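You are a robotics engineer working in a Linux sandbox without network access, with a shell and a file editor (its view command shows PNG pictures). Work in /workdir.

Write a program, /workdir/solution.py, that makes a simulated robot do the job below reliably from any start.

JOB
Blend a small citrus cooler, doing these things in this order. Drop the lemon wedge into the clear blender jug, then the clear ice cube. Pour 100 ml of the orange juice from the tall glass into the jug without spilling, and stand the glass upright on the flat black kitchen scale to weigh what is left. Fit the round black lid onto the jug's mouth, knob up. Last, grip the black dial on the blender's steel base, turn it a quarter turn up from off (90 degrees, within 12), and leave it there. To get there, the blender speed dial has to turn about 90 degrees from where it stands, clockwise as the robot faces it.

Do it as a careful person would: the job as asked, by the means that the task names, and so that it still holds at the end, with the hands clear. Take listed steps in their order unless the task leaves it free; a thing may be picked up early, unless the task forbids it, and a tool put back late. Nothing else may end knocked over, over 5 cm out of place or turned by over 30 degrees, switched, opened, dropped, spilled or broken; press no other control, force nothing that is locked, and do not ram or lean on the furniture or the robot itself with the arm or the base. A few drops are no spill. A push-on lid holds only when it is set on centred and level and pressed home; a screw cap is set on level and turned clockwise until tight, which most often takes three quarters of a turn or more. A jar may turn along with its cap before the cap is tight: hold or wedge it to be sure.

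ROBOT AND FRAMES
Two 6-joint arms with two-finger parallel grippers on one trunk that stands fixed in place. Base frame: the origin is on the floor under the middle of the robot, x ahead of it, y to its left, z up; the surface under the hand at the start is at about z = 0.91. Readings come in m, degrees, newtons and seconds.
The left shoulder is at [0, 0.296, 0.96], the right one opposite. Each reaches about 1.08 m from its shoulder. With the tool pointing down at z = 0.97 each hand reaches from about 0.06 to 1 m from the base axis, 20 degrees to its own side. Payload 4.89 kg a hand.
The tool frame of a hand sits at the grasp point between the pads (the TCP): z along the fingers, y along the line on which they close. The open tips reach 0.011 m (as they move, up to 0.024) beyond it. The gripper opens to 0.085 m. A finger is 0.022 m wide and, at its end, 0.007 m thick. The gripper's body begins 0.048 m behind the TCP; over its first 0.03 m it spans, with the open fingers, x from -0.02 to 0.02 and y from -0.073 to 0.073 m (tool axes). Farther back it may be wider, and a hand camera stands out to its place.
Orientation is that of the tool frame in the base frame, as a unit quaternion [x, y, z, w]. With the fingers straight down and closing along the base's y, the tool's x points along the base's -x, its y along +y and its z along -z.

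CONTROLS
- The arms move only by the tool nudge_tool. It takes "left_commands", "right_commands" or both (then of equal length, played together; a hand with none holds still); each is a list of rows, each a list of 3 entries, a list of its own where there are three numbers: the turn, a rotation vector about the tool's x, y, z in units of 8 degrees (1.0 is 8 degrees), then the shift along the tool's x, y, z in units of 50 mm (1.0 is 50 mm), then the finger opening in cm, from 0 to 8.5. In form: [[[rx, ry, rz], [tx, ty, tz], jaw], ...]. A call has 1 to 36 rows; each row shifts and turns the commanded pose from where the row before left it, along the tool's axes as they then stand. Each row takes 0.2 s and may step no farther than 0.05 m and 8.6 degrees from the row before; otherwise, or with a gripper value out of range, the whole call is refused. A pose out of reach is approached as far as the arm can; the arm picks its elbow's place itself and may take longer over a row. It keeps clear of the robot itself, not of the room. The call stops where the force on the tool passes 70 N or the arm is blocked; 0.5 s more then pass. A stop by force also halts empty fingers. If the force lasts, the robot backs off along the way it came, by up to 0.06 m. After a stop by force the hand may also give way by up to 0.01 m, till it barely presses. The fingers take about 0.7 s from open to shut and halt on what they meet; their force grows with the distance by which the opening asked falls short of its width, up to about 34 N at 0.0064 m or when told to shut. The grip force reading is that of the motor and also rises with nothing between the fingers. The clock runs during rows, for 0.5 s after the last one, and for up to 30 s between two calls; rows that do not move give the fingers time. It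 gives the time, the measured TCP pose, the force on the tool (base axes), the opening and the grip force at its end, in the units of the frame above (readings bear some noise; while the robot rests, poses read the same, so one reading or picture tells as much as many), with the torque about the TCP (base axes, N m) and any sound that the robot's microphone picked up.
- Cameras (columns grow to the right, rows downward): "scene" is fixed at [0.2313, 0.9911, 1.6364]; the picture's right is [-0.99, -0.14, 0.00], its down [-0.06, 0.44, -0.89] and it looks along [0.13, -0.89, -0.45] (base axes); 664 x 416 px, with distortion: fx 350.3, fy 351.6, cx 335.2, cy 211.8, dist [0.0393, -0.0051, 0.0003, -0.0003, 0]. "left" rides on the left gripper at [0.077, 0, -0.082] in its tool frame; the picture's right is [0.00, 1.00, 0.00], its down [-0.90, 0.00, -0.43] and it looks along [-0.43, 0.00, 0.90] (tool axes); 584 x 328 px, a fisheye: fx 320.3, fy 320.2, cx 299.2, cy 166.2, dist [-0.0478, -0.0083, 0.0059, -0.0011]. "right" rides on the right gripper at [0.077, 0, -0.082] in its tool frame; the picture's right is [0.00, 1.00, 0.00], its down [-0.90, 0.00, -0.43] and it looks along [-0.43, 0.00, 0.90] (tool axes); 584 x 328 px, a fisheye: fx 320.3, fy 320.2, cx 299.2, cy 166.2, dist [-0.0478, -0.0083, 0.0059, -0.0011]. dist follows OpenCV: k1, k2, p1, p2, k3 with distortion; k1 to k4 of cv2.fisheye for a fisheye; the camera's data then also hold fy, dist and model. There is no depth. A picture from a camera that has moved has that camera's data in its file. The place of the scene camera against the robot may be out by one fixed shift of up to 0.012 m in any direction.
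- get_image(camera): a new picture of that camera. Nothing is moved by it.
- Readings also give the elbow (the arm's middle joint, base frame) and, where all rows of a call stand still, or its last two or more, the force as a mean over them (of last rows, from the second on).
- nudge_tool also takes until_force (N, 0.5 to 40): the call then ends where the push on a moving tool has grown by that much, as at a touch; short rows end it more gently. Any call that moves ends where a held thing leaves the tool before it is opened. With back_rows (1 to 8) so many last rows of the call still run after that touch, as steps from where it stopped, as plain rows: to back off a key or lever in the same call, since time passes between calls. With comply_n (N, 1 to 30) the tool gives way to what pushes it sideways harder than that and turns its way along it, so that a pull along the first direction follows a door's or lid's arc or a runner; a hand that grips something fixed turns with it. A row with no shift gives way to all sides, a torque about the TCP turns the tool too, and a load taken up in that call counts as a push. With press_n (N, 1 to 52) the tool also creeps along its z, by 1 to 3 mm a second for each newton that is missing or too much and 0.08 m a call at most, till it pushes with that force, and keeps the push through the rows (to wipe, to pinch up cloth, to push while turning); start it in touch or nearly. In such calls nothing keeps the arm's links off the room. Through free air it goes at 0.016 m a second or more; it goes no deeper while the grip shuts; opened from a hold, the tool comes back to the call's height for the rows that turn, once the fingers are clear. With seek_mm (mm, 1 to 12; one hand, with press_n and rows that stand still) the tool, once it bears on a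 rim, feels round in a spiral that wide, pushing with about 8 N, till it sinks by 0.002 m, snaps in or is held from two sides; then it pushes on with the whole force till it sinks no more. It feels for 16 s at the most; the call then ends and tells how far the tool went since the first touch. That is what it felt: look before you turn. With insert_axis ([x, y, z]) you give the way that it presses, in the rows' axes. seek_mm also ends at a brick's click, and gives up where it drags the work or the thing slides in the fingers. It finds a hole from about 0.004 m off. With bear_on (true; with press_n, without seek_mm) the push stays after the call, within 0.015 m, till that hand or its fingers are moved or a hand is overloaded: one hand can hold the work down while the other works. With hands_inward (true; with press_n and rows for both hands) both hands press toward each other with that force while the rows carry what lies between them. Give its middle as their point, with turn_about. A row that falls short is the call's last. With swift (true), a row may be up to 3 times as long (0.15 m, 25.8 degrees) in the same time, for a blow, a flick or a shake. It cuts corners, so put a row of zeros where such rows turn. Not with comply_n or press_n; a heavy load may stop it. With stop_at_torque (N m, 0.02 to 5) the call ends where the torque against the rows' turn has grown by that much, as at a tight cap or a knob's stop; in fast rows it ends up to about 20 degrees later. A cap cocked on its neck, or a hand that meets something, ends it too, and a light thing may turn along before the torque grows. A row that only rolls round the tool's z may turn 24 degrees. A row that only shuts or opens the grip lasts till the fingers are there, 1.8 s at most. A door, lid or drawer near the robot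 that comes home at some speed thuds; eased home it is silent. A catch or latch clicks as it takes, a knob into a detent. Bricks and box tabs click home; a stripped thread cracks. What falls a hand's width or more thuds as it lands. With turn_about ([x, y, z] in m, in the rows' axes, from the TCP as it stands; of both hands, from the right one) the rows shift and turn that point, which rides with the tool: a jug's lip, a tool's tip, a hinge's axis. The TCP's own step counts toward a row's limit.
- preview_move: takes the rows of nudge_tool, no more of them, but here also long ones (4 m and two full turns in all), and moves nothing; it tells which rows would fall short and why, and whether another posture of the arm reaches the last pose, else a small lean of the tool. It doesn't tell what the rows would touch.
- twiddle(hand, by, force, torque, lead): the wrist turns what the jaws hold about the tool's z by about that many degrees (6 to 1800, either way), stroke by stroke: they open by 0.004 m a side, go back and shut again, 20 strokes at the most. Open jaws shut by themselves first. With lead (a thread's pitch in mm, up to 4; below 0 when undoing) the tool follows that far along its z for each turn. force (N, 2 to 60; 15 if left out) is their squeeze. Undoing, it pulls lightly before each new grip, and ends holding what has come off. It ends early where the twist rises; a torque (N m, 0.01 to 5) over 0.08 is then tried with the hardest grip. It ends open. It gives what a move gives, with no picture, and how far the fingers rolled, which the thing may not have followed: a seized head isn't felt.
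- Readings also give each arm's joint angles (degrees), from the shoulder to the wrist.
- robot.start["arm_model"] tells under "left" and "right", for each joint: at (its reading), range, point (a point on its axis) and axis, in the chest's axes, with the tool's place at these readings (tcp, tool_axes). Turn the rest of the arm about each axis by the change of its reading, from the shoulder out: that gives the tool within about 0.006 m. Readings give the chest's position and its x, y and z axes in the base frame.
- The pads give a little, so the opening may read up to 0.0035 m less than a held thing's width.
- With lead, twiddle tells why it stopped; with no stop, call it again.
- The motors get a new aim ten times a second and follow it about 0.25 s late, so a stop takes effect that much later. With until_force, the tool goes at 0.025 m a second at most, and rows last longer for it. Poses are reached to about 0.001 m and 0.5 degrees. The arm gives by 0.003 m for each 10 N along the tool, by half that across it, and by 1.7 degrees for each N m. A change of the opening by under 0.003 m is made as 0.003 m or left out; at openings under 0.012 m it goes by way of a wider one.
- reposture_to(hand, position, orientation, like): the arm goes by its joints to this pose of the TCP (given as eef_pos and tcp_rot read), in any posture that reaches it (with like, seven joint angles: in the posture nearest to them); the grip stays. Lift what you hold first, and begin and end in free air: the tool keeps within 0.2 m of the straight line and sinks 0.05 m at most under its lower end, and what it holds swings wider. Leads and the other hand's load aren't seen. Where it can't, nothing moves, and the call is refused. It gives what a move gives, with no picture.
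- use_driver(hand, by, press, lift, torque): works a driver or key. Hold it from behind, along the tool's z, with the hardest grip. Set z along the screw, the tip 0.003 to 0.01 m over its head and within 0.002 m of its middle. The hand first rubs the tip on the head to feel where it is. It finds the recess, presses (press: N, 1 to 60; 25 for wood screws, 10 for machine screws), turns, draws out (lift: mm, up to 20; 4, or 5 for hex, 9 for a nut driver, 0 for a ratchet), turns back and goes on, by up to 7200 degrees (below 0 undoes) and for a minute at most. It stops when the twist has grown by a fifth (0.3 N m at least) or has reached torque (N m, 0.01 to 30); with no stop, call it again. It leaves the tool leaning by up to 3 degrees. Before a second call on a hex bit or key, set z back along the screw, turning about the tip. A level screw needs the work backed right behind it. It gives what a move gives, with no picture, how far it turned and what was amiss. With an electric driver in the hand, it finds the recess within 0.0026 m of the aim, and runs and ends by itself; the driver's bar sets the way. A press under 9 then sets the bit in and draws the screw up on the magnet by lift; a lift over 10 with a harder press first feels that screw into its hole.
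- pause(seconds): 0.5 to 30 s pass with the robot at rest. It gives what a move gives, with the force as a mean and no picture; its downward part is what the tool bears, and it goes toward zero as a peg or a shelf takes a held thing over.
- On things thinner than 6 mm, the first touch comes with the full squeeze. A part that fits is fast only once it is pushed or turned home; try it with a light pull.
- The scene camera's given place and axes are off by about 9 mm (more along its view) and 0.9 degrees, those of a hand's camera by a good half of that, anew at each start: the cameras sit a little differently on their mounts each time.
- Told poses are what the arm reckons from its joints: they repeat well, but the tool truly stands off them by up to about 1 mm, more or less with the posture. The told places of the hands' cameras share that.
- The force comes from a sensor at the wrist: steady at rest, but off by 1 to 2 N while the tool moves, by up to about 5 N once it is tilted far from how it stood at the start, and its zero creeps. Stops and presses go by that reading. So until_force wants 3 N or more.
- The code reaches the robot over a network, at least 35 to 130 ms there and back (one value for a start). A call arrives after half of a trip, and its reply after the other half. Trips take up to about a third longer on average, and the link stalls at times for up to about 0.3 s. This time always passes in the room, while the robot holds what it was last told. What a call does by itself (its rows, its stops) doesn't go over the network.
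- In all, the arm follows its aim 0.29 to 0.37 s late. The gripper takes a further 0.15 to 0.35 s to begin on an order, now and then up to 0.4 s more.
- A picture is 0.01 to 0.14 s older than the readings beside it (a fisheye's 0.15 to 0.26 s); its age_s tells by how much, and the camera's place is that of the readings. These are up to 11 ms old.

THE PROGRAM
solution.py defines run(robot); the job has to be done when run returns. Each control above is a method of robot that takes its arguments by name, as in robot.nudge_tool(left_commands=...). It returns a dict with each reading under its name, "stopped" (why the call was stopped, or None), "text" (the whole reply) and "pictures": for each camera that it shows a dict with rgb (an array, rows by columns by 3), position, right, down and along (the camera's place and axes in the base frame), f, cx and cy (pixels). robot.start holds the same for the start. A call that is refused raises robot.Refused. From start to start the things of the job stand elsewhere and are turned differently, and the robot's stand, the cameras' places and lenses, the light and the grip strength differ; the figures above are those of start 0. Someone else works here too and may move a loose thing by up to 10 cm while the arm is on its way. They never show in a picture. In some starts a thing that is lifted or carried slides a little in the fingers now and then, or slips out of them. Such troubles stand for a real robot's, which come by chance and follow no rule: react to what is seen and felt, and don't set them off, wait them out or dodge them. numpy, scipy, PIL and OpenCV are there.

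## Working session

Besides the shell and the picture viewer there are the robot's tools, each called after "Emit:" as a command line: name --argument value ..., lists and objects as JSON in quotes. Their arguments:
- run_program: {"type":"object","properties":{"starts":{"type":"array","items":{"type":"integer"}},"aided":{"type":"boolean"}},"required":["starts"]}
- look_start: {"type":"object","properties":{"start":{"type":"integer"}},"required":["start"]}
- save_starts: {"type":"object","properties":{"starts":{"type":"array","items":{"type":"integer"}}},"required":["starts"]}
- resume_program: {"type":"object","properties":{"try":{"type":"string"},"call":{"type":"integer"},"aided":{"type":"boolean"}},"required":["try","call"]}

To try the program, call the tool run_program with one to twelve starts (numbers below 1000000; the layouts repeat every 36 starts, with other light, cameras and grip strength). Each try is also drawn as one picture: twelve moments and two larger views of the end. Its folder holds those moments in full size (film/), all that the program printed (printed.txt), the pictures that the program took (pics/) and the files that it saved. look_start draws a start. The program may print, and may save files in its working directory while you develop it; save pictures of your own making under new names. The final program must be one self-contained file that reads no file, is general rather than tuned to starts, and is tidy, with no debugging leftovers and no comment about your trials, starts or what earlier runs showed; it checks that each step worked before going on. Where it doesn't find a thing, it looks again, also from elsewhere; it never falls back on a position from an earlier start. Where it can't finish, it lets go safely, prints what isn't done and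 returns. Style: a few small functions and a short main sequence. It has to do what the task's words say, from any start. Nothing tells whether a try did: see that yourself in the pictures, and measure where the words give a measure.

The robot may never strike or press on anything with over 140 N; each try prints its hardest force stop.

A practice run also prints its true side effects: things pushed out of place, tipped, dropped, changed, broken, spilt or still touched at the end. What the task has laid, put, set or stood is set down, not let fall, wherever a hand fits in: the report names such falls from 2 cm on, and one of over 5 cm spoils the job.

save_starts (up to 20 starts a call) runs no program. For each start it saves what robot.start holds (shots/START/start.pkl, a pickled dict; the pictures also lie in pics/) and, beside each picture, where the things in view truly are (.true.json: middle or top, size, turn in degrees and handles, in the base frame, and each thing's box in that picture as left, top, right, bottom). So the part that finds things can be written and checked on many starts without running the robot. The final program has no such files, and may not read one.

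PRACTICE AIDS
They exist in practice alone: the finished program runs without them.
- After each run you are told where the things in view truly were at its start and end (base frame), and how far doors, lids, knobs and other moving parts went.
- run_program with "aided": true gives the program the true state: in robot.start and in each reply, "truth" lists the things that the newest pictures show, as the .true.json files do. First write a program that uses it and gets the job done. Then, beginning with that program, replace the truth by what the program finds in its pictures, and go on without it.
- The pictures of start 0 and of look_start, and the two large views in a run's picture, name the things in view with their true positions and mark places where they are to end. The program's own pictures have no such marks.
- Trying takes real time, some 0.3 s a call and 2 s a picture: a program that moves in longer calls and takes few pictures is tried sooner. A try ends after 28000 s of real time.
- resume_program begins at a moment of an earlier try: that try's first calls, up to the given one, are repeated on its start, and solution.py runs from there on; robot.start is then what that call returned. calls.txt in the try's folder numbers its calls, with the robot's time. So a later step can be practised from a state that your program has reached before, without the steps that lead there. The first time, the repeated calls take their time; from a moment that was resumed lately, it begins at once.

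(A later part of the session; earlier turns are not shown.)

View /workdir/dev/v.png

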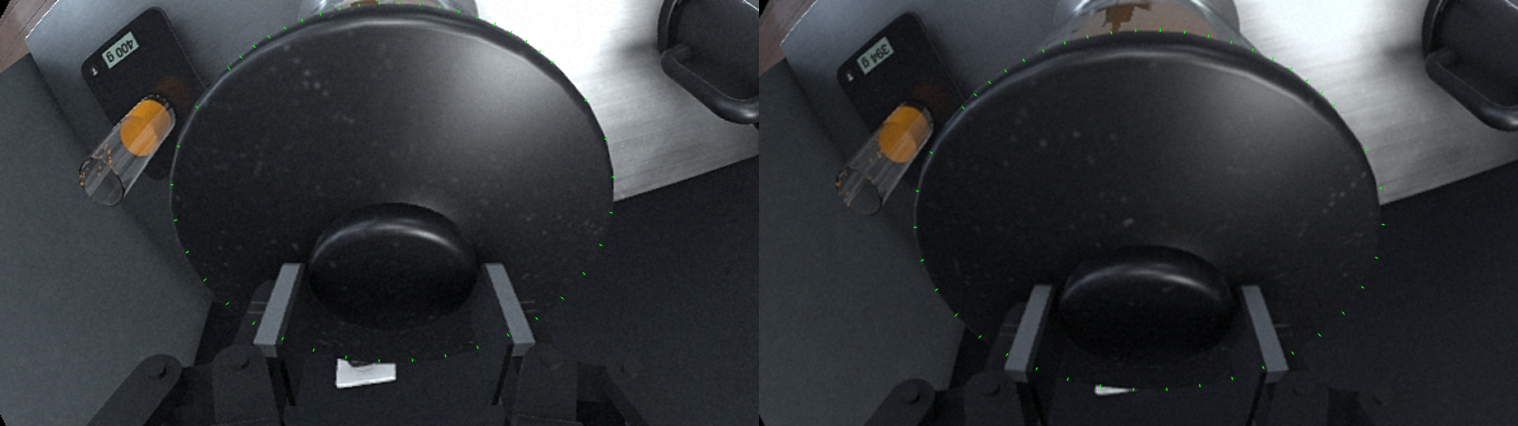

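```bash
cd /workdir; wc -l src/*.py; cat src/a_head.py src/b_arm.py
```

```text
  106 src/a_head.py
  277 src/b_arm.py
  114 src/c_view.py
  217 src/d_find.py
  170 src/e_kitchen.py
  358 src/f_job.py
 1242 total
"""Blend a citrus cooler: lemon, ice, 100 ml of juice, glass on the scale, lid, dial.

Things are found by fitting their outlines to the hand cameras' pictures. Moves are
checked against a simple model of the arms and of what stands on the counter.
Lengths are in metres and angles in degrees; places are in the base frame.
"""
from collections import namedtuple
from contextlib import suppress
from functools import lru_cache, partial
from itertools import product

import cv2
import numpy as np
from scipy.ndimage import map_coordinates
from scipy.optimize import least_squares
from scipy.sparse.csgraph import dijkstra
from scipy.spatial.distance import cdist
from scipy.spatial.transform import Rotation

COUNTER = 0.91
UP = np.array([0.0, 0.0, 1.0])

# Sizes of the things of the job; heights are above the floor.
JUG_RADIUS, JUG_TOP = 0.068, COUNTER + 0.355
DIAL_HEIGHT, DIAL_OUT, DIAL_SLOPE = COUNTER + 0.084, 0.081, 3.4
GLASS_RADIUS, GLASS_HEIGHT, GLASS_DEPTH = 0.032, 0.15, 0.138
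LID_RADIUS, LID_TOP, LID_PLUG = 0.073, COUNTER + 0.025, 0.012
PAN_TOP, PAN_BEHIND = COUNTER + 0.018, 0.018
ICE_SIDE = 0.025

Pose = namedtuple("Pose", "p R")


class Trouble(Exception):
    """A step did not go as it should."""


class NoWay(Trouble):
    """A move was not begun, for want of room or reach."""


def unit(v):
    return v / (np.linalg.norm(v, axis=-1, keepdims=True) + 1e-12)


def toward(heading):
    """The level direction with this heading."""
    a = np.radians(heading)
    return np.stack([np.cos(a), np.sin(a), 0 * a], -1)


def heading_of(v):
    return np.degrees(np.arctan2(v[1], v[0]))


def at(xy, z):
    return np.array([xy[0], xy[1], z])


def apart(a, b):
    """The level distance between two places."""
    return np.hypot(a[0] - b[0], a[1] - b[1])


def bore(height):
    """The glass's inner radius at this height over its floor."""
    return 0.0276 + 0.03 * height


def level_hand(heading, pitch=0.0, roll=0.0):
    """Tool axes for fingers that point along a heading, with the camera on top."""
    forward = Rotation.from_euler("ZYX", [heading, pitch, roll], degrees=True).as_matrix()
    return forward @ np.array([[0.0, 0, 1], [0, -1, 0], [1, 0, 0]])


def hanging_hand(heading, lean=0.0, cant=0.0):
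    """Tool axes for fingers that point down, the camera behind; they lean along the heading and cant across it."""
    return level_hand(heading, 90 - lean, 180) @ Rotation.from_euler("x", cant, degrees=True).as_matrix()


def backed(pose, distance):
    return Pose(pose.p - distance * pose.R[:, 2], pose.R)


def raised(pose, height):
    return Pose(pose.p + height * UP, pose.R)


def between(a, b, shares):
    """Poses at these shares of the way from a to b."""
    turn = Rotation.from_matrix(a.R.T @ b.R).as_rotvec()
    turns = Rotation.from_rotvec(shares[:, None] * turn).as_matrix()
    return [Pose(a.p + k * (b.p - a.p), a.R @ r) for k, r in zip(shares, turns)]


def line(a, b, speed=0.2, spin=38.0, ease=False):
    """Poses from a to b, one for each row of 0.2 s."""
    angle = np.degrees(Rotation.from_matrix(a.R.T @ b.R).magnitude())
    seconds = max(np.linalg.norm(b.p - a.p) / speed, angle / spin)
    count = int(np.ceil(5 * seconds * (1.5 if ease else 1))) + (2 if ease else 0)
    s = np.linspace(0, 1, max(count, 1) + 1)[1:]
    return between(a, b, s * s * (3 - 2 * s) if ease else s)


def chain(poses, **pace):
    return [pose for a, b in zip(poses, poses[1:]) for pose in line(a, b, **pace)]


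# ---------------------------------------------------------------- arms

CAMERA = np.array([0.077, 0.0, -0.082])
CAMERA_TILT = 25.5
OPEN = 0.085
NO_LOAD = np.zeros((0, 4))

# Joint angles by which the wrist swings over between its two postures, all in front of the counter.
TO_LEVEL_POSTURE = [(33, -15, 0, 85, 40, -20, 10), (51, -25, 0, 114, -1, -141, 0)]
TO_HANGING_POSTURE = [(29, 15, 0, 45, 215, -25, -125), (29, 0, 0, 60, 130, 25, -45), (30, -20, 0, 80, 71, 94, 20)]


def tip_reach(gap):
    """How far the finger tips stand beyond the TCP at this opening."""
    return 0.024 - 0.013 * (gap / OPEN) ** 2.5


def hand_balls(gap):
    """Balls (x, y, z, radius) in tool axes that cover the gripper and its camera."""
    tip, half = tip_reach(gap), gap / 2
    finger = [(x * (0.011 - r), half + r - 0.001, tip - z, r)
              for x in (-1, 1) for z, r in ((0.005, 0.005), (0.017, 0.0065), (0.03, 0.008))]
    finger += [(0, half + 0.012, tip - 0.046, 0.017), (0, 0.035 + 0.23 * gap, -0.058, 0.021),
               (0, 0.043, -0.082, 0.023)]
    body = [(0, 0, -0.08, 0.032), (0, 0, -0.115, 0.043), (0, 0, -0.155, 0.045), (0, 0, -0.2, 0.045),
            (0, 0, -0.26, 0.044), (0.082, 0, -0.092, 0.032), (0.055, 0, -0.125, 0.025)]
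    return np.array(finger + [(x, -y, z, r) for x, y, z, r in finger] + body)


def block(xy, radius, top, half=(0.0, 0.0), bottom=0.0):
    """An upright obstacle: a rectangle of these half sides, grown by the radius."""
    return [xy[0], xy[1], half[0], half[1], radius, bottom, top]


def distance_to(blocks, points):
    """The distance from each point to the nearest block; below zero inside one."""
    b, p = np.array(blocks), points[..., None, :]
    side = np.linalg.norm(np.maximum(np.abs(p[..., :2] - b[:, :2]) - b[:, 2:4], 0), axis=-1) - b[:, 4]
    over = np.maximum(p[..., 2] - b[:, 6], b[:, 5] - p[..., 2])
    outside = np.hypot(np.maximum(side, 0), np.maximum(over, 0))
    return (outside + np.minimum(np.maximum(side, over), 0)).min(-1)


class Arm:
    """One arm with its gripper and camera."""

    def __init__(self, robot, name):
        self.robot, self.name = robot, name
        self.side = 1 if name == "left" else -1
        self.reply = robot.start
        self.model, self.chest = robot.start["arm_model"][name], np.array(robot.start["chest position"])
        self.shoulder = self.chest + self.model["point"][0]
        self.opening = OPEN
        self.load = NO_LOAD
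        self.taken_at = None
        self.slid = 0.0  # how far the held thing has slid down in the fingers
        self.mounts = []
        self.other = None

    @property
    def pose(self):
        axes = Rotation.from_quat(self.reply[self.name + "_tcp_rot"]).as_matrix()
        return Pose(np.array(self.reply[self.name + "_eef_pos"]), axes)

    @property
    def gap(self):
        return self.reply[self.name + "_finger_gap"]

    @property
    def flipped(self):
        """Whether the wrist is in its posture for a level hand."""
        return self.reply[self.name + "_joint angles"][5] < 0

    @property
    def home(self):
        """A pose in front of the counter that overlooks it and leaves room for the other arm."""
        if self.flipped:
            return Pose(np.array([0.33, -0.17, 1.25]), level_hand(0))
        if self.side > 0:
            return Pose(np.array([0.32, 0.36, 1.34]), hanging_hand(-25, 12))
        return Pose(np.array([0.29, -0.15, 1.34]), hanging_hand(10, 12))

    def distance(self, pose):
        return np.linalg.norm(self.pose.p - pose.p)

    def heading_to(self, place):
        """The heading of the arm's plane when the hand is over this place."""
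        d = place[:2] - self.shoulder[:2]
        return heading_of(d) + self.side * np.degrees(np.arcsin(min(0.134 / np.linalg.norm(d), 1)))

    def skeleton(self, p, R):
        """Elbow and wrist joints for these tool poses, and whether the joints can take them."""
        z = R[:, :, 2]
        wrist3 = p - 0.242 * z
        d = wrist3 - self.shoulder
        span = np.hypot(d[:, 0], d[:, 1])
        plane = np.degrees(np.arctan2(d[:, 1], d[:, 0]) + self.side * np.arcsin(np.minimum(0.134 / span, 1)))
        across = toward(plane + 90)
        link = unit(np.cross(z, across)) * (-1 if self.flipped else 1)
        wrist2 = wrist3 - 0.1 * link
        wrist1 = wrist2 + 0.127 * self.side * across
        out, high = ((wrist1 - self.shoulder) * toward(plane)).sum(1), wrist1[:, 2] - self.shoulder[2]
        reach = np.hypot(out, high)
        rise = np.arctan2(high, out) + np.arccos(np.clip((0.425**2 + reach**2 - 0.392**2) / (0.85 * reach), -1, 1))
        elbow = self.shoulder + 0.425 * (np.cos(rise)[:, None] * toward(plane) + np.sin(rise)[:, None] * UP)
        forearm, bend = (np.degrees(np.arctan2(v[:, 2], (v * toward(plane)).sum(1))) for v in (wrist1 - elbow, link))
        unwound = ((R[:, :, 0] * link).sum(1) < np.cos(np.radians(10))) & ((bend - forearm + 155) % 360 < 338)
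        able = (span > 0.17) & (reach < 0.81) & (reach > 0.17) & unwound & (np.abs((z * across).sum(1)) < 0.96)
        return elbow - 0.138 * self.side * across, elbow, wrist1, wrist2, wrist3, able

    def balls(self, poses, gap):
        """Centres and radii of balls that cover the arm at each pose, and which poses it can take."""
        p, R = np.array([q.p for q in poses]), np.array([q.R for q in poses])
        housing, elbow, wrist1, wrist2, wrist3, able = self.skeleton(p, R)
        hand = np.vstack([hand_balls(gap), self.load])
        links = [(a + s * (b - a), radius) for a, b, steps, radius in [
            (housing, self.shoulder + housing - elbow, (0, 0.2, 0.4), 0.066),
            (elbow, wrist1, np.linspace(0, 0.9, 10), 0.042),
            (wrist1, wrist2, (-0.15, 0.25, 0.65), 0.042),
            (wrist2, wrist3, (-0.2, 0.25, 0.65), 0.042)] for s in steps]
        centres, radii = zip(*links)
        centres = np.concatenate([p[:, None] + hand[:, :3] @ R.transpose(0, 2, 1), np.stack(centres, 1)], 1)
        return centres, np.r_[hand[:, 3], radii], able

    def clearance(self, poses, blocks, gap=None):
        """The free room round the arm at each pose; -1 where it cannot take the pose."""
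        centres, radii, able = self.balls(poses, self.gap if gap is None else gap)
        others, sizes, _ = self.other.balls([self.other.pose], OPEN)
        big = sizes > 0.015
        to_other = (np.linalg.norm(centres[:, :, None] - others[0, big], axis=-1) - sizes[big]).min(-1) - 0.02
        room = np.minimum(distance_to(blocks, centres), to_other) - radii
        return np.where(able, room.min(1), -1.0)

    def commands(self, poses):
        """The rows that lead from the present pose through these."""
        rows = []
        for last, pose in zip([self.pose] + poses, poses):
            turn = Rotation.from_matrix(last.R.T @ pose.R).as_rotvec(degrees=True)
            shift = last.R.T @ (pose.p - last.p)
            rows.append([(turn / 8).tolist(), (shift / 0.05).tolist(), 100 * self.opening])
        return {self.name + "_commands": rows}

    def reaches(self, poses):
        """Whether the robot expects to get through these poses without falling short."""
        spaced = poses[::-1][::1 + len(poses) // 37][::-1]
        return "would fall short" not in self.robot.preview_move(**self.commands(spaced))["text"]

    def follow(self, poses, **options):
        """Play the poses as rows; gives the reason if the robot stopped on the way."""
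        if not self.reaches(poses):
            raise NoWay(f"the {self.name} hand cannot reach where it is to go")
        for first in range(0, len(poses), 36):
            self.reply = self.robot.nudge_tool(**self.commands(poses[first:first + 36]), **options)
            stopped = self.reply["stopped"]
            if stopped:
                if "left the tool" in stopped:
                    self.jaws(self.opening)
                return stopped
        return None

    def move(self, poses):
        """Play the poses and make sure that the hand got to the last one."""
        stopped = self.follow(poses)
        if not stopped and 0.002 < self.distance(poses[-1]) < 0.03:
            stopped = self.follow(line(self.pose, poses[-1], speed=0.1))
        if stopped or self.distance(poses[-1]) > 0.008:
            raise Trouble(f"the {self.name} hand did not get where it was sent ({stopped})")

    def go(self, goal, **pace):
        self.move(line(self.pose, goal, **pace))

    def feel(self, goal, force, speed=0.025):
        """Creep toward the goal; tells whether the hand met something first."""
        return bool(self.follow(line(self.pose, goal, speed), until_force=force))

    def jaws(self, opening):
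        self.opening = opening
        self.reply = self.robot.nudge_tool(**{self.name + "_commands": [[[0, 0, 0], [0, 0, 0], 100 * opening]]})

    def wait(self, seconds):
        self.reply = self.robot.pause(seconds=seconds)

    def grip(self, name, widths, load=NO_LOAD):
        """Shut the fingers on a thing and make sure that they hold something of its width."""
        self.jaws(0)
        if not widths[0] < self.gap < widths[1]:
            raise Trouble(f"the fingers shut to {self.gap:.3f} m, not on the {name}")
        self.taken_at, self.load = self.pose, load

    def release(self, opening):
        self.taken_at, self.load, self.slid = None, NO_LOAD, 0.0
        self.jaws(opening)

    @property
    def holding(self):
        return self.taken_at is not None and self.gap > 0.008

    def waypoints(self, goal, count):
        """Poses that a route to the goal may pass: behind and above its ends, and strewn between them."""
        ends = [self.pose, goal, self.home]
        poses = ends + [step(end, d) for end in ends[:2] for step in (backed, raised) for d in (0.03, 0.08, 0.16)]
        rng = np.random.default_rng(0)
        for _ in range(count):
            a, b = (ends[i] for i in rng.choice(3, 2, replace=False, p=[0.4, 0.4, 0.2]))
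            along, turned = np.clip(rng.uniform(-0.3, 1.3) + rng.normal(0, [0, 0.5]), 0, 1)
            aside = rng.uniform([-0.14, -0.1, -0.03], [0.05, 0.1, 0.16]) * rng.uniform(0.3, 1)
            tilt = Rotation.from_rotvec(rng.normal(0, 0.1, 3) * (not self.flipped)).as_matrix()
            poses.append(Pose(a.p + along * (b.p - a.p) + aside, between(a, b, np.array([turned]))[0].R @ tilt))
        return poses

    def route(self, goal, blocks, margin, count):
        """The shortest way over the waypoints that keeps the margin from the blocks, or None."""
        nodes = self.waypoints(goal, count)
        ends = list(zip(nodes[:2], self.clearance(nodes[:2], blocks)))

        def clear(poses):
            points = np.array([pose.p for pose in poses])
            near = [max(room, -0.03) + 0.15 * np.linalg.norm(points - end.p, axis=1) for end, room in ends]
            return self.clearance(poses, blocks) > np.minimum(np.minimum(*near) - 0.003, margin)

        nodes = nodes[:2] + [node for node, free in zip(nodes[2:], clear(nodes[2:])) if free][:400]
        p, R = np.array([q.p for q in nodes]), np.array([q.R.ravel() for q in nodes])
        length, passed = cdist(p, p) + 0.1 * cdist(R, R), set()
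        cost = 0.02 + length + length**2 * count / 200
        for _ in range(400):
            before, way = dijkstra(cost, indices=1, return_predecessors=True)[1], [0]
            while way[-1] != 1 and before[0] >= 0:
                way.append(before[way[-1]])
            for i, j in set(zip(way, way[1:])) - passed:
                passed.add((i, j))
                if not clear(line(nodes[i], nodes[j], speed=0.07, spin=20)).all():
                    cost[i, j] = cost[j, i] = np.inf
            if np.isfinite(cost[way[:-1], way[1:]]).all():
                return [nodes[i] for i in way] if len(way) > 1 else None
        return None

    def travel(self, goal, blocks, speed=0.2, **pace):
        """Go to the goal by a route that keeps clear of the blocks; slowly if it is narrow."""
        if self.distance(goal) < 0.002 and np.abs(self.pose.R - goal.R).max() < 0.01:
            return None
        for margin, count in ((0.03, 0), (0.025, 200), (0.015, 0), (0.015, 600), (0.008, 0), (0.008, 1500)):
            way = self.route(goal, blocks, margin, count)
            if way and self.reaches(way[1:]):
                return self.move(chain(way, speed=min(speed, 8 * margin), **pace))
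        raise NoWay(f"there is no clear way for the {self.name} hand")

    def change_posture(self, stages):
        """Go through these sets of joint angles."""
        for joints in stages:
            p, axes = np.array(self.model["tcp"]), Rotation.from_matrix(np.transpose(self.model["tool_axes"]))
            for point, axis, angle in zip(*(np.array(column)[::-1] for column in (
                    self.model["point"], self.model["axis"], np.subtract(joints, self.model["at"])))):
                turn = Rotation.from_rotvec(angle * axis, degrees=True)
                p, axes = point + turn.apply(p - point), turn * axes
            self.reply = self.robot.reposture_to(hand=self.name, position=(self.chest + p).tolist(),
                                                 orientation=axes.as_quat().tolist(), like=list(joints))
            if self.reply["stopped"]:
                raise Trouble(f"the {self.name} arm was stopped while it changed its posture")

    def view(self, reply):
        """The hand camera's picture in a reply; the first few also tell how the camera sits on the hand."""
        picture = reply["pictures"][self.name]
        if len(self.mounts) < 5 and self.gap > OPEN - 0.001:
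            self.mounts.append(camera_mount(View(picture, self.pose, self.gap, np.zeros(6))))
        return View(picture, self.pose, self.gap, np.median(self.mounts or [np.zeros(6)], axis=0))

    def look(self):
        self.wait(0.5)
        return self.view(self.robot.get_image(camera=self.name))


def viewpoint(target, heading, pitch, distance):
    """The pose of a hanging hand whose camera looks at the target from this side and distance."""
    axes = hanging_hand(heading, 90 - CAMERA_TILT - pitch)
    return Pose(target - distance * level_hand(heading, pitch)[:, 2] - axes @ CAMERA, axes)
```

```bash
cd /workdir; cat src/c_view.py src/d_find.py
```

```text
# ---------------------------------------------------------------- pictures

class View:
    """A picture from a hand's fisheye camera, corrected for how the camera sits on its mount."""

    def __init__(self, picture, pose, gap, mount):
        self.pose = pose
        self.focal = np.array([picture["f"], picture["fy"]])
        self.middle = np.array([picture["cx"], picture["cy"]]) - 0.5
        self.bend = [*picture["dist"][::-1], 1]
        self.rgb = cv2.GaussianBlur(np.asarray(picture["rgb"], np.float32), (0, 0), 0.7)
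        self.shade = np.log(self.rgb.mean(2) + 12)
        self.warmth = (self.rgb[..., :2].mean(2) - self.rgb[..., 2]) / (self.rgb.max(2) + 20)
        self.remount(mount)
        self.free = np.pad(np.ones(np.subtract(self.shade.shape, 6), np.float32), 3)
        for solid in finger_solids(gap):
            self.free *= self.outside(pose.p + solid @ pose.R.T)

    def remount(self, mount):
        """Shift and turn the camera from its place on the hand; both in tool axes."""
        tilt = Rotation.from_euler("y", -CAMERA_TILT, degrees=True).as_matrix()
        axes = Rotation.from_rotvec(mount[3:]).as_matrix() @ tilt @ np.array([[0.0, -1, 0], [1, 0, 0], [0, 0, 1]])
        self.eye, self.axes = self.pose.p + self.pose.R @ (CAMERA + mount[:3]), self.pose.R @ axes
        return self

    def pixels(self, points):
        q = (points - self.eye) @ self.axes
        r = np.hypot(q[..., 0], q[..., 1]) + 1e-12
        angle = np.minimum(np.arctan2(r, q[..., 2]), 1.3)
        return self.middle + self.focal * q[..., :2] * (angle * np.polyval(self.bend, angle**2) / r)[..., None]

    def ground(self, pixels, z):
        """Where the rays through these pixels meet the level plane at height z."""
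        d = (np.asarray(pixels, float) - self.middle) / self.focal
        bent = angle = np.linalg.norm(d, axis=-1, keepdims=True)
        for _ in range(6):
            angle = bent / np.polyval(self.bend, angle**2)
        ray = np.concatenate([unit(d) * np.sin(angle), np.cos(angle)], -1) @ self.axes.T
        return self.eye + ray * (z - self.eye[2]) / np.minimum(ray[..., 2:], -1e-3)

    def outside(self, solid, margin=3):
        """A mask of the pixels that do not show the convex solid with these corners."""
        mask = np.ones_like(self.shade)
        ahead = solid[unit(solid - self.eye) @ self.axes[:, 2] > 0.3]
        if len(ahead) > 2:
            hull = cv2.convexHull(self.pixels(ahead).round().astype(np.int32))
            cv2.polylines(cv2.fillConvexPoly(mask, hull, 0), [hull], True, 0, 2 * margin)
        return mask

    def edges(self, outline):
        """Pixels of an outline's points and the picture's direction to the outline's outer side."""
        ends = self.pixels(outline)
        along = unit(ends[..., 1, :] - ends[..., 0, :])
        return ends[..., 0, :], along[..., ::-1] * [-1, 1]

    def steps(self, image, outline, width):
        """How much the image rises outward across each point of the outline, and whether that is in view."""
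        spots, outward = self.edges(outline)
        return sample(image, spots + width * outward) - sample(image, spots - width * outward), sample(self.free, spots)


def sample(image, spots):
    return map_coordinates(image, [spots[..., 1], spots[..., 0]], order=1)


def finger_solids(gap):
    """Corners of two convex solids for each finger, in tool axes."""
    tip, half = tip_reach(gap), gap / 2
    parts = [[(x, half + y, tip - z) for x in (-width, width) for y, z in section] for width, section in [
        (0.012, [(-0.001, -0.001), (0.008, -0.001), (0.022, 0.04), (-0.001, 0.04)]),
        (0.02, [(-0.022, 0.045), (0.035, 0.045), (0.05, 0.065), (-0.022, 0.065)])]]
    return [np.array(part) * [1, side, 1] for part in parts for side in (1, -1)]


def path(points):
    """An outline through these points: each is paired with one a little farther on."""
    return np.stack([points[..., :-1, :], points[..., :-1, :] + 0.01 * np.diff(points, axis=-2)], -2) \
        + np.diff(points, axis=-2)[..., None, :] / 2


def polygon(corners, spacing):
    """The outline of a closed polygon; seen from outside, it runs anticlockwise."""
    corners = np.array(corners, float)
    return np.concatenate([path(np.linspace(a, b, 2 + int(np.linalg.norm(b - a) / spacing)))
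                           for a, b in zip(corners, np.roll(corners, -1, 0))])


def arc(radius, z, headings):
    """The outline of a level circle round the origin, at these headings."""
    return np.stack([radius * toward(headings + turn) for turn in (0, 0.2)], -2) + z * UP


def camera_mount(view):
    """How the camera sits on the hand, from the bright sides of the open finger tips."""
    strips = np.concatenate([polygon([(0.0115, a, -0.026), (0.0115, b, -0.026), (0.0115, b, 0.0081), (0.0115, a, 0.0081)],
                                     0.0012) for a, b in ((0.0439, 0.0491), (-0.0491, -0.0439))])
    strips = view.pose.p + strips @ view.pose.R.T
    shifts = np.array(list(product(np.arange(-0.015, 0.0151, 0.001), repeat=3)))
    step, _ = view.steps(np.exp(view.shade / 2), strips[::3] - (shifts @ view.pose.R.T)[:, None, None], 1.5)
    mount = np.r_[shifts[np.tanh(step / 1.8).mean(1).argmin()], 0, 0, 0]
    for reach in (4, 3, 2):
        spots, outward = view.remount(mount).edges(strips)
        offsets = np.arange(-reach, reach + 0.1, 0.25)
        profile = sample(np.exp(view.shade), spots[:, None] + offsets[:, None] * outward[:, None])
        fall = profile[:, :-4] - profile[:, 4:]
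        found = spots + offsets[fall.argmax(1) + 2, None] * outward
        good = (fall.max(1) > 2) & (fall.argmax(1) > 0) & (fall.argmax(1) < fall.shape[1] - 1)

        def misfit(m):
            return np.r_[((view.remount(m).pixels(strips[:, 0]) - found) * outward).sum(1)[good], m[3:] / 0.005]
        mount = least_squares(misfit, mount, loss="soft_l1", f_scale=0.3, x_scale=0.001).x
    return mount


# ---------------------------------------------------------------- finding things

def agreement(views, image, outline, contrast):
    """A score from -1 to 1 for each row of parameters: does the image step up outward across its outline?"""
    def score(rows, blur):
        total, seen = 0.0, 0.0
        for view in views:
            points = outline(view, rows)
            away = np.linalg.norm(points[:, :1, 0] - view.eye, axis=-1, keepdims=True)
            step, free = view.steps(getattr(view, image), points, np.maximum(1.0, 0.8 * blur * view.focal[0] / away))
            total, seen = total + (np.tanh(step / contrast) * free).mean(1), seen + free.mean(1)
        return total / np.maximum(seen + 0.05, 0.45 * len(views) ** 0.5)
    return score


def grid(*ranges):
    """All rows of parameters within these (low, high, step) ranges."""
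    return np.stack(np.meshgrid(*[np.arange(a, b + 1e-9, step) for a, b, step in ranges]), -1).reshape(-1, len(ranges))


def around(place, reach, step):
    """A square grid of places round this one."""
    return place[:2] + grid(*[(-reach, reach, step)] * 2)


def with_each(places, *values):
    """Rows of parameters: each place with each of these values."""
    return np.c_[np.repeat(places, len(values), axis=0), np.tile(values, len(places))]


def best_fit(score, rows, steps):
    """The row of parameters that scores best, refined by ever finer steps, and its score."""
    values = np.concatenate([score(part, steps[0]) for part in np.array_split(rows, 1 + len(rows) // 2000)])
    moves, fits = grid(*[(-1, 1, 1)] * len(steps)), []
    for _ in range(3):
        row, step = rows[values.argmax()], np.array(steps, float)
        values[np.linalg.norm(rows[:, :2] - row[:2], axis=1) < 2.5 * steps[0]] = -9
        while step[0] > 0.00015:
            for _ in range(4):
                row = row + step * moves[(score(row + step * moves, step[0]) - 1e-6 * np.abs(moves).sum(1)).argmax()]
            step /= 2
        fits.append((score(row[None], 0)[0], row))
    return max(fits, key=lambda fit: fit[0])[::-1]


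def placed(outline, rows):
    """The outline moved to each row's x and y, and turned by its third entry if it has one."""
    turns = Rotation.from_euler("z", rows[:, 2] if rows.shape[1] > 2 else 0 * rows[:, 0], degrees=True).as_matrix()
    return outline @ turns.transpose(0, 2, 1)[:, None] + (rows[:, :2] @ np.eye(2, 3))[:, None, None]


def drum_outline(view, places, foot, top, counts):
    """The outline of an upright drum at each place; its foot and top are (radius, height)."""
    to_eye = view.eye[:2] - places
    facing = heading_of(to_eye.T)[:, None]
    half = np.degrees(np.arccos(np.minimum(top[0] / np.linalg.norm(to_eye, axis=1, keepdims=True), 1)))
    near, side, far = ((np.arange(count) + 0.5) / max(count, 1) for count in counts)
    headings = np.hstack([half * (2 * near - 1), half + 0 * side, half + (360 - 2 * half) * far, 0 * side - half])
    share = np.r_[0 * near, side, 1 + 0 * far, side]
    onward = np.repeat([[0.2, 0], [0, 0.01], [0.2, 0], [0, -0.01]], np.array(counts)[[0, 1, 2, 1]], axis=0)
    points = []
    for turn, rise in (0 * onward.T, onward.T):
        radius, z = ((a + (b - a) * (share + rise))[..., None] for a, b in zip(foot, top))
        points.append(radius * toward(facing + headings + turn) + z * UP)
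    return np.stack(points, -2) + (places @ np.eye(2, 3))[:, None, None]


def plate_outline():
    """The black plate round the dial, from the blender's axis."""
    axes = Rotation.from_euler("y", DIAL_SLOPE - 90, degrees=True).as_matrix()
    return arc(0.0362, 0, np.arange(0, 360, 10)) @ axes.T + [-0.0785, 0, DIAL_HEIGHT - 0.0005]


def fit_blender(views, places):
    """Where the blender's axis stands, from the dial's plate and the black collar on the steel."""
    def outline(view, rows):
        return np.concatenate([placed(plate_outline(), rows),
                               drum_outline(view, rows, (0.052, COUNTER + 0.15), (0.052, COUNTER + 0.17), (14, 0, 0))], 1)
    return best_fit(agreement(views, "shade", outline, 0.5), places, (0.006, 0.006))


def fit_lid(views, places):
    """The middle of the black lid's underside: on the counter, or at any height if the places have one."""
    def outline(view, rows):
        base = rows[:, 2:] if rows.shape[1] > 2 else COUNTER
        return drum_outline(view, rows[:, :2], (LID_RADIUS, base + 0.0123), (LID_RADIUS, base + 0.0218), (20, 0, 24))
    return best_fit(agreement(views, "shade", outline, 0.2), places, [0.006] * places.shape[1])


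def fit_scale(views, places):
    """The scale's middle and turn, from its dark slab and its bright display."""
    slab = polygon([(x * 0.109, y * 0.084, PAN_TOP - 0.003) for x, y in ((1, 1), (-1, 1), (-1, -1), (1, -1))], 0.022)
    display = polygon([(x * 0.0126 - 0.0856, y * 0.0304, PAN_TOP) for x, y in ((1, 1), (1, -1), (-1, -1), (-1, 1))], 0.007)
    outline = np.concatenate([slab, display])
    score = agreement(views, "shade", lambda view, rows: placed(outline, rows), 0.3)
    return best_fit(score, with_each(places, -12, 0, 12), (0.008, 0.008, 6))


def juice_agreement(views, base, counts):
    """The score of rows (x, y, depth) for the orange column in a glass whose foot is at this height."""
    def outline(view, rows):
        depth, floor = rows[:, 2:], base + GLASS_HEIGHT - GLASS_DEPTH
        return drum_outline(view, rows[:, :2], (bore(0) - 0.0006, floor), (bore(depth) - 0.0006, floor + depth), counts)
    return agreement(views, "warmth", outline, -0.2)


def fit_juice(views, places, base=COUNTER):
    """Where the glass stands and how deep its juice is."""
    rows = with_each(places, *np.arange(0.02, 0.13, 0.02))
    row, score = best_fit(juice_agreement(views, base, (10, 12, 14)), rows, (0.008, 0.008, 0.008))
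    return row, score * (row[2] > 0.025)


def fit_depth(view, foot):
    """How deep the juice is in a glass whose foot is known to be here, from the far edge of its surface."""
    rows = with_each(foot[None, :2], *np.arange(0.002, GLASS_DEPTH, 0.0002))
    scores = juice_agreement([view], foot[2], (0, 0, 30))(rows, 0)
    return rows[scores.argmax(), 2], scores.max()


def fit_pointer(view, dial):
    """How far the white stripe on the dial is turned clockwise from straight up."""
    axes = level_hand(0, DIAL_SLOPE)
    stripe = polygon([(0.003, -0.0012, 0), (0.003, 0.0012, 0), (0.014, 0.0012, 0), (0.014, -0.0012, 0)], 0.0015)
    middle = dial - 0.024 * axes[:, 2]
    score = agreement([view], "shade", lambda view, rows: middle + placed(stripe, rows) @ axes.T, -0.5)
    row, fit = best_fit(score, grid((-0.003, 0.003, 0.001), (-0.003, 0.003, 0.001), (-30, 150, 5)), (0.001, 0.001, 5))
    return row[2], fit


def counter_mask(view, corner, blocks):
    """A mask of the pixels that show the bare counter, whose front right corner is given."""
    rows, columns = np.indices(view.shade.shape)
    ground = view.ground(np.stack([columns, rows], -1), COUNTER)
    mask = view.free * (ground[..., :2] > corner + [0.009, 0.025]).all(-1) * (np.linalg.norm(ground - view.eye, axis=-1) < 0.9)
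    outward = toward(np.arange(7.5, 360, 15))
    for x, y, half_x, half_y, radius, bottom, top in blocks:
        ring = [x, y, 0] + np.sign(outward) * [half_x, half_y, 0] + (radius + 0.002) * outward
        mask *= view.outside(np.vstack([ring + max(bottom, COUNTER) * UP, ring + top * UP]))
    return cv2.erode(mask, np.ones((3, 3)))


def yellow_patches(view):
    """The outlines, in pixels, of yellow patches of a lemon wedge's size, with and without their darker parts."""
    red, green, blue = view.rgb.transpose(2, 0, 1)
    yellow = view.counter * (2 * green - red - blue) / (view.rgb.max(2) + 20) > 0.15
    brightest = cv2.dilate(green * yellow, np.ones((81, 81)))
    for share in (0.3, 0.55):
        mask = cv2.medianBlur(np.uint8(yellow & (green > share * brightest)), 3)
        mask = cv2.morphologyEx(mask, cv2.MORPH_CLOSE, np.ones((9, 9)))
        for contour in cv2.findContours(mask, cv2.RETR_EXTERNAL, cv2.CHAIN_APPROX_NONE)[0]:
            if 5e-4 < cv2.contourArea(np.float32(view.ground(contour[:, 0], COUNTER + 0.012)[:, :2])) < 4e-3:
                yield contour[:, 0]


def fit_wedge(view, patch):
    """The middle and turn of the wedge that has this outline, and the share of it that shows and fits."""
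    along, across = np.radians(grid((0, 180, 15), (0, 75, 15))).T
    radius = 0.0265 * np.abs(np.sin(along))**0.85
    wedge = np.c_[0.036 * np.cos(along), radius * np.cos(across) - 0.0105, radius * np.sin(across) + COUNTER]
    ways = toward(np.arange(0, 360, 15))[:, :2]
    outermost = patch[(patch @ ways.T).argmax(0)]
    cut_off = sample(view.counter, outermost + 2.5 * ways) < 0.5
    middle = view.ground(patch, COUNTER + 0.012).mean(0)

    def misfit(row):
        spots = view.pixels(placed(wedge[:, None], row[None])[0, :, 0])
        over = (spots @ ways.T).max(0) - (outermost * ways).sum(1) + 0.5
        return np.where(cut_off & (over > 0), 0.1, 1) * over * np.linalg.norm(middle - view.eye) / view.focal[0]
    fits = [least_squares(misfit, [*middle[:2], turn], loss="soft_l1", f_scale=0.001, x_scale=[1, 1, 2000])
            for turn in range(0, 360, 90)]
    fit = min(fits, key=lambda fit: fit.cost)
    return fit.x, np.mean(~cut_off / (1 + (fit.fun / 0.003)**4))


def fit_lemon(views, places):
    """The wedge's middle and turn, from the view that shows it best."""
    fits = [fit_wedge(view, patch) for view in views for patch in yellow_patches(view)]
    fits = [fit for fit in fits if apart(places.T, fit[0]).min() < 0.015]
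    return max(fits, key=lambda fit: fit[1], default=(None, 0.0))


def glints(view):
    """How much each pixel of the bare counter stands out as a fine line, from 0 to 1, and where that can be told."""
    grey = np.sqrt(view.rgb.mean(2) + 30)
    fine = cv2.GaussianBlur((grey - cv2.GaussianBlur(grey, (0, 0), 1.2))**2, (0, 0), 0.6)
    glare = view.rgb.min(2) > max(0.97 * np.percentile(view.rgb.min(2), 99.8), 180)
    shown = view.counter * ~glare
    return shown * fine / (fine + 6 * np.median(fine[~glare]) + 0.006), shown


def fit_ice(views, places):
    """The ice cube's middle and turn: its edges glint, and the counter round it is smooth."""
    half = ICE_SIDE / 2 - 0.001
    wire = np.array([np.roll([a, b, c], k) for a, b, c, k in product((-0.7, 0, 0.7), (-1, 1), (-1, 1), range(3))])
    ring = np.r_[0.031 * toward(np.arange(0, 360, 20)), 0.038 * toward(np.arange(10, 360, 20))]
    points = np.r_[half * wire, ring] + (COUNTER + ICE_SIDE / 2) * UP
    layers = [(view, *glints(view)) for view in views]
    behind_edge = places[:, 0].min() + half

    @lru_cache(None)
    def softened(k, width):
        return cv2.GaussianBlur(layers[k][1], (0, 0), width) if width else layers[k][1]

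    def score(rows, blur):
        total = seen = 0.0
        for k, (view, _, mask) in enumerate(layers):
            spots = view.pixels(placed(points[:, None], rows)[:, :, 0])
            glint, shown = (np.reshape(sample(image, spots), (len(rows), 2, -1)).mean(2)
                            for image in (softened(k, round(400 * blur)), mask))
            weight = (0.25 / np.linalg.norm(rows[:, :2] @ np.eye(2, 3) + COUNTER * UP - view.eye, axis=1))**2
            total = total + weight * (glint[:, 0] - 1.3 * glint[:, 1] * shown[:, 0] / (shown[:, 1] + 0.01))
            seen = seen + weight * np.sqrt(shown[:, 0])
        return total / np.maximum(seen, 0.6) * (rows[:, 0] > behind_edge)
    return best_fit(score, with_each(places, 0, 45), (0.004, 0.004, 24))
```

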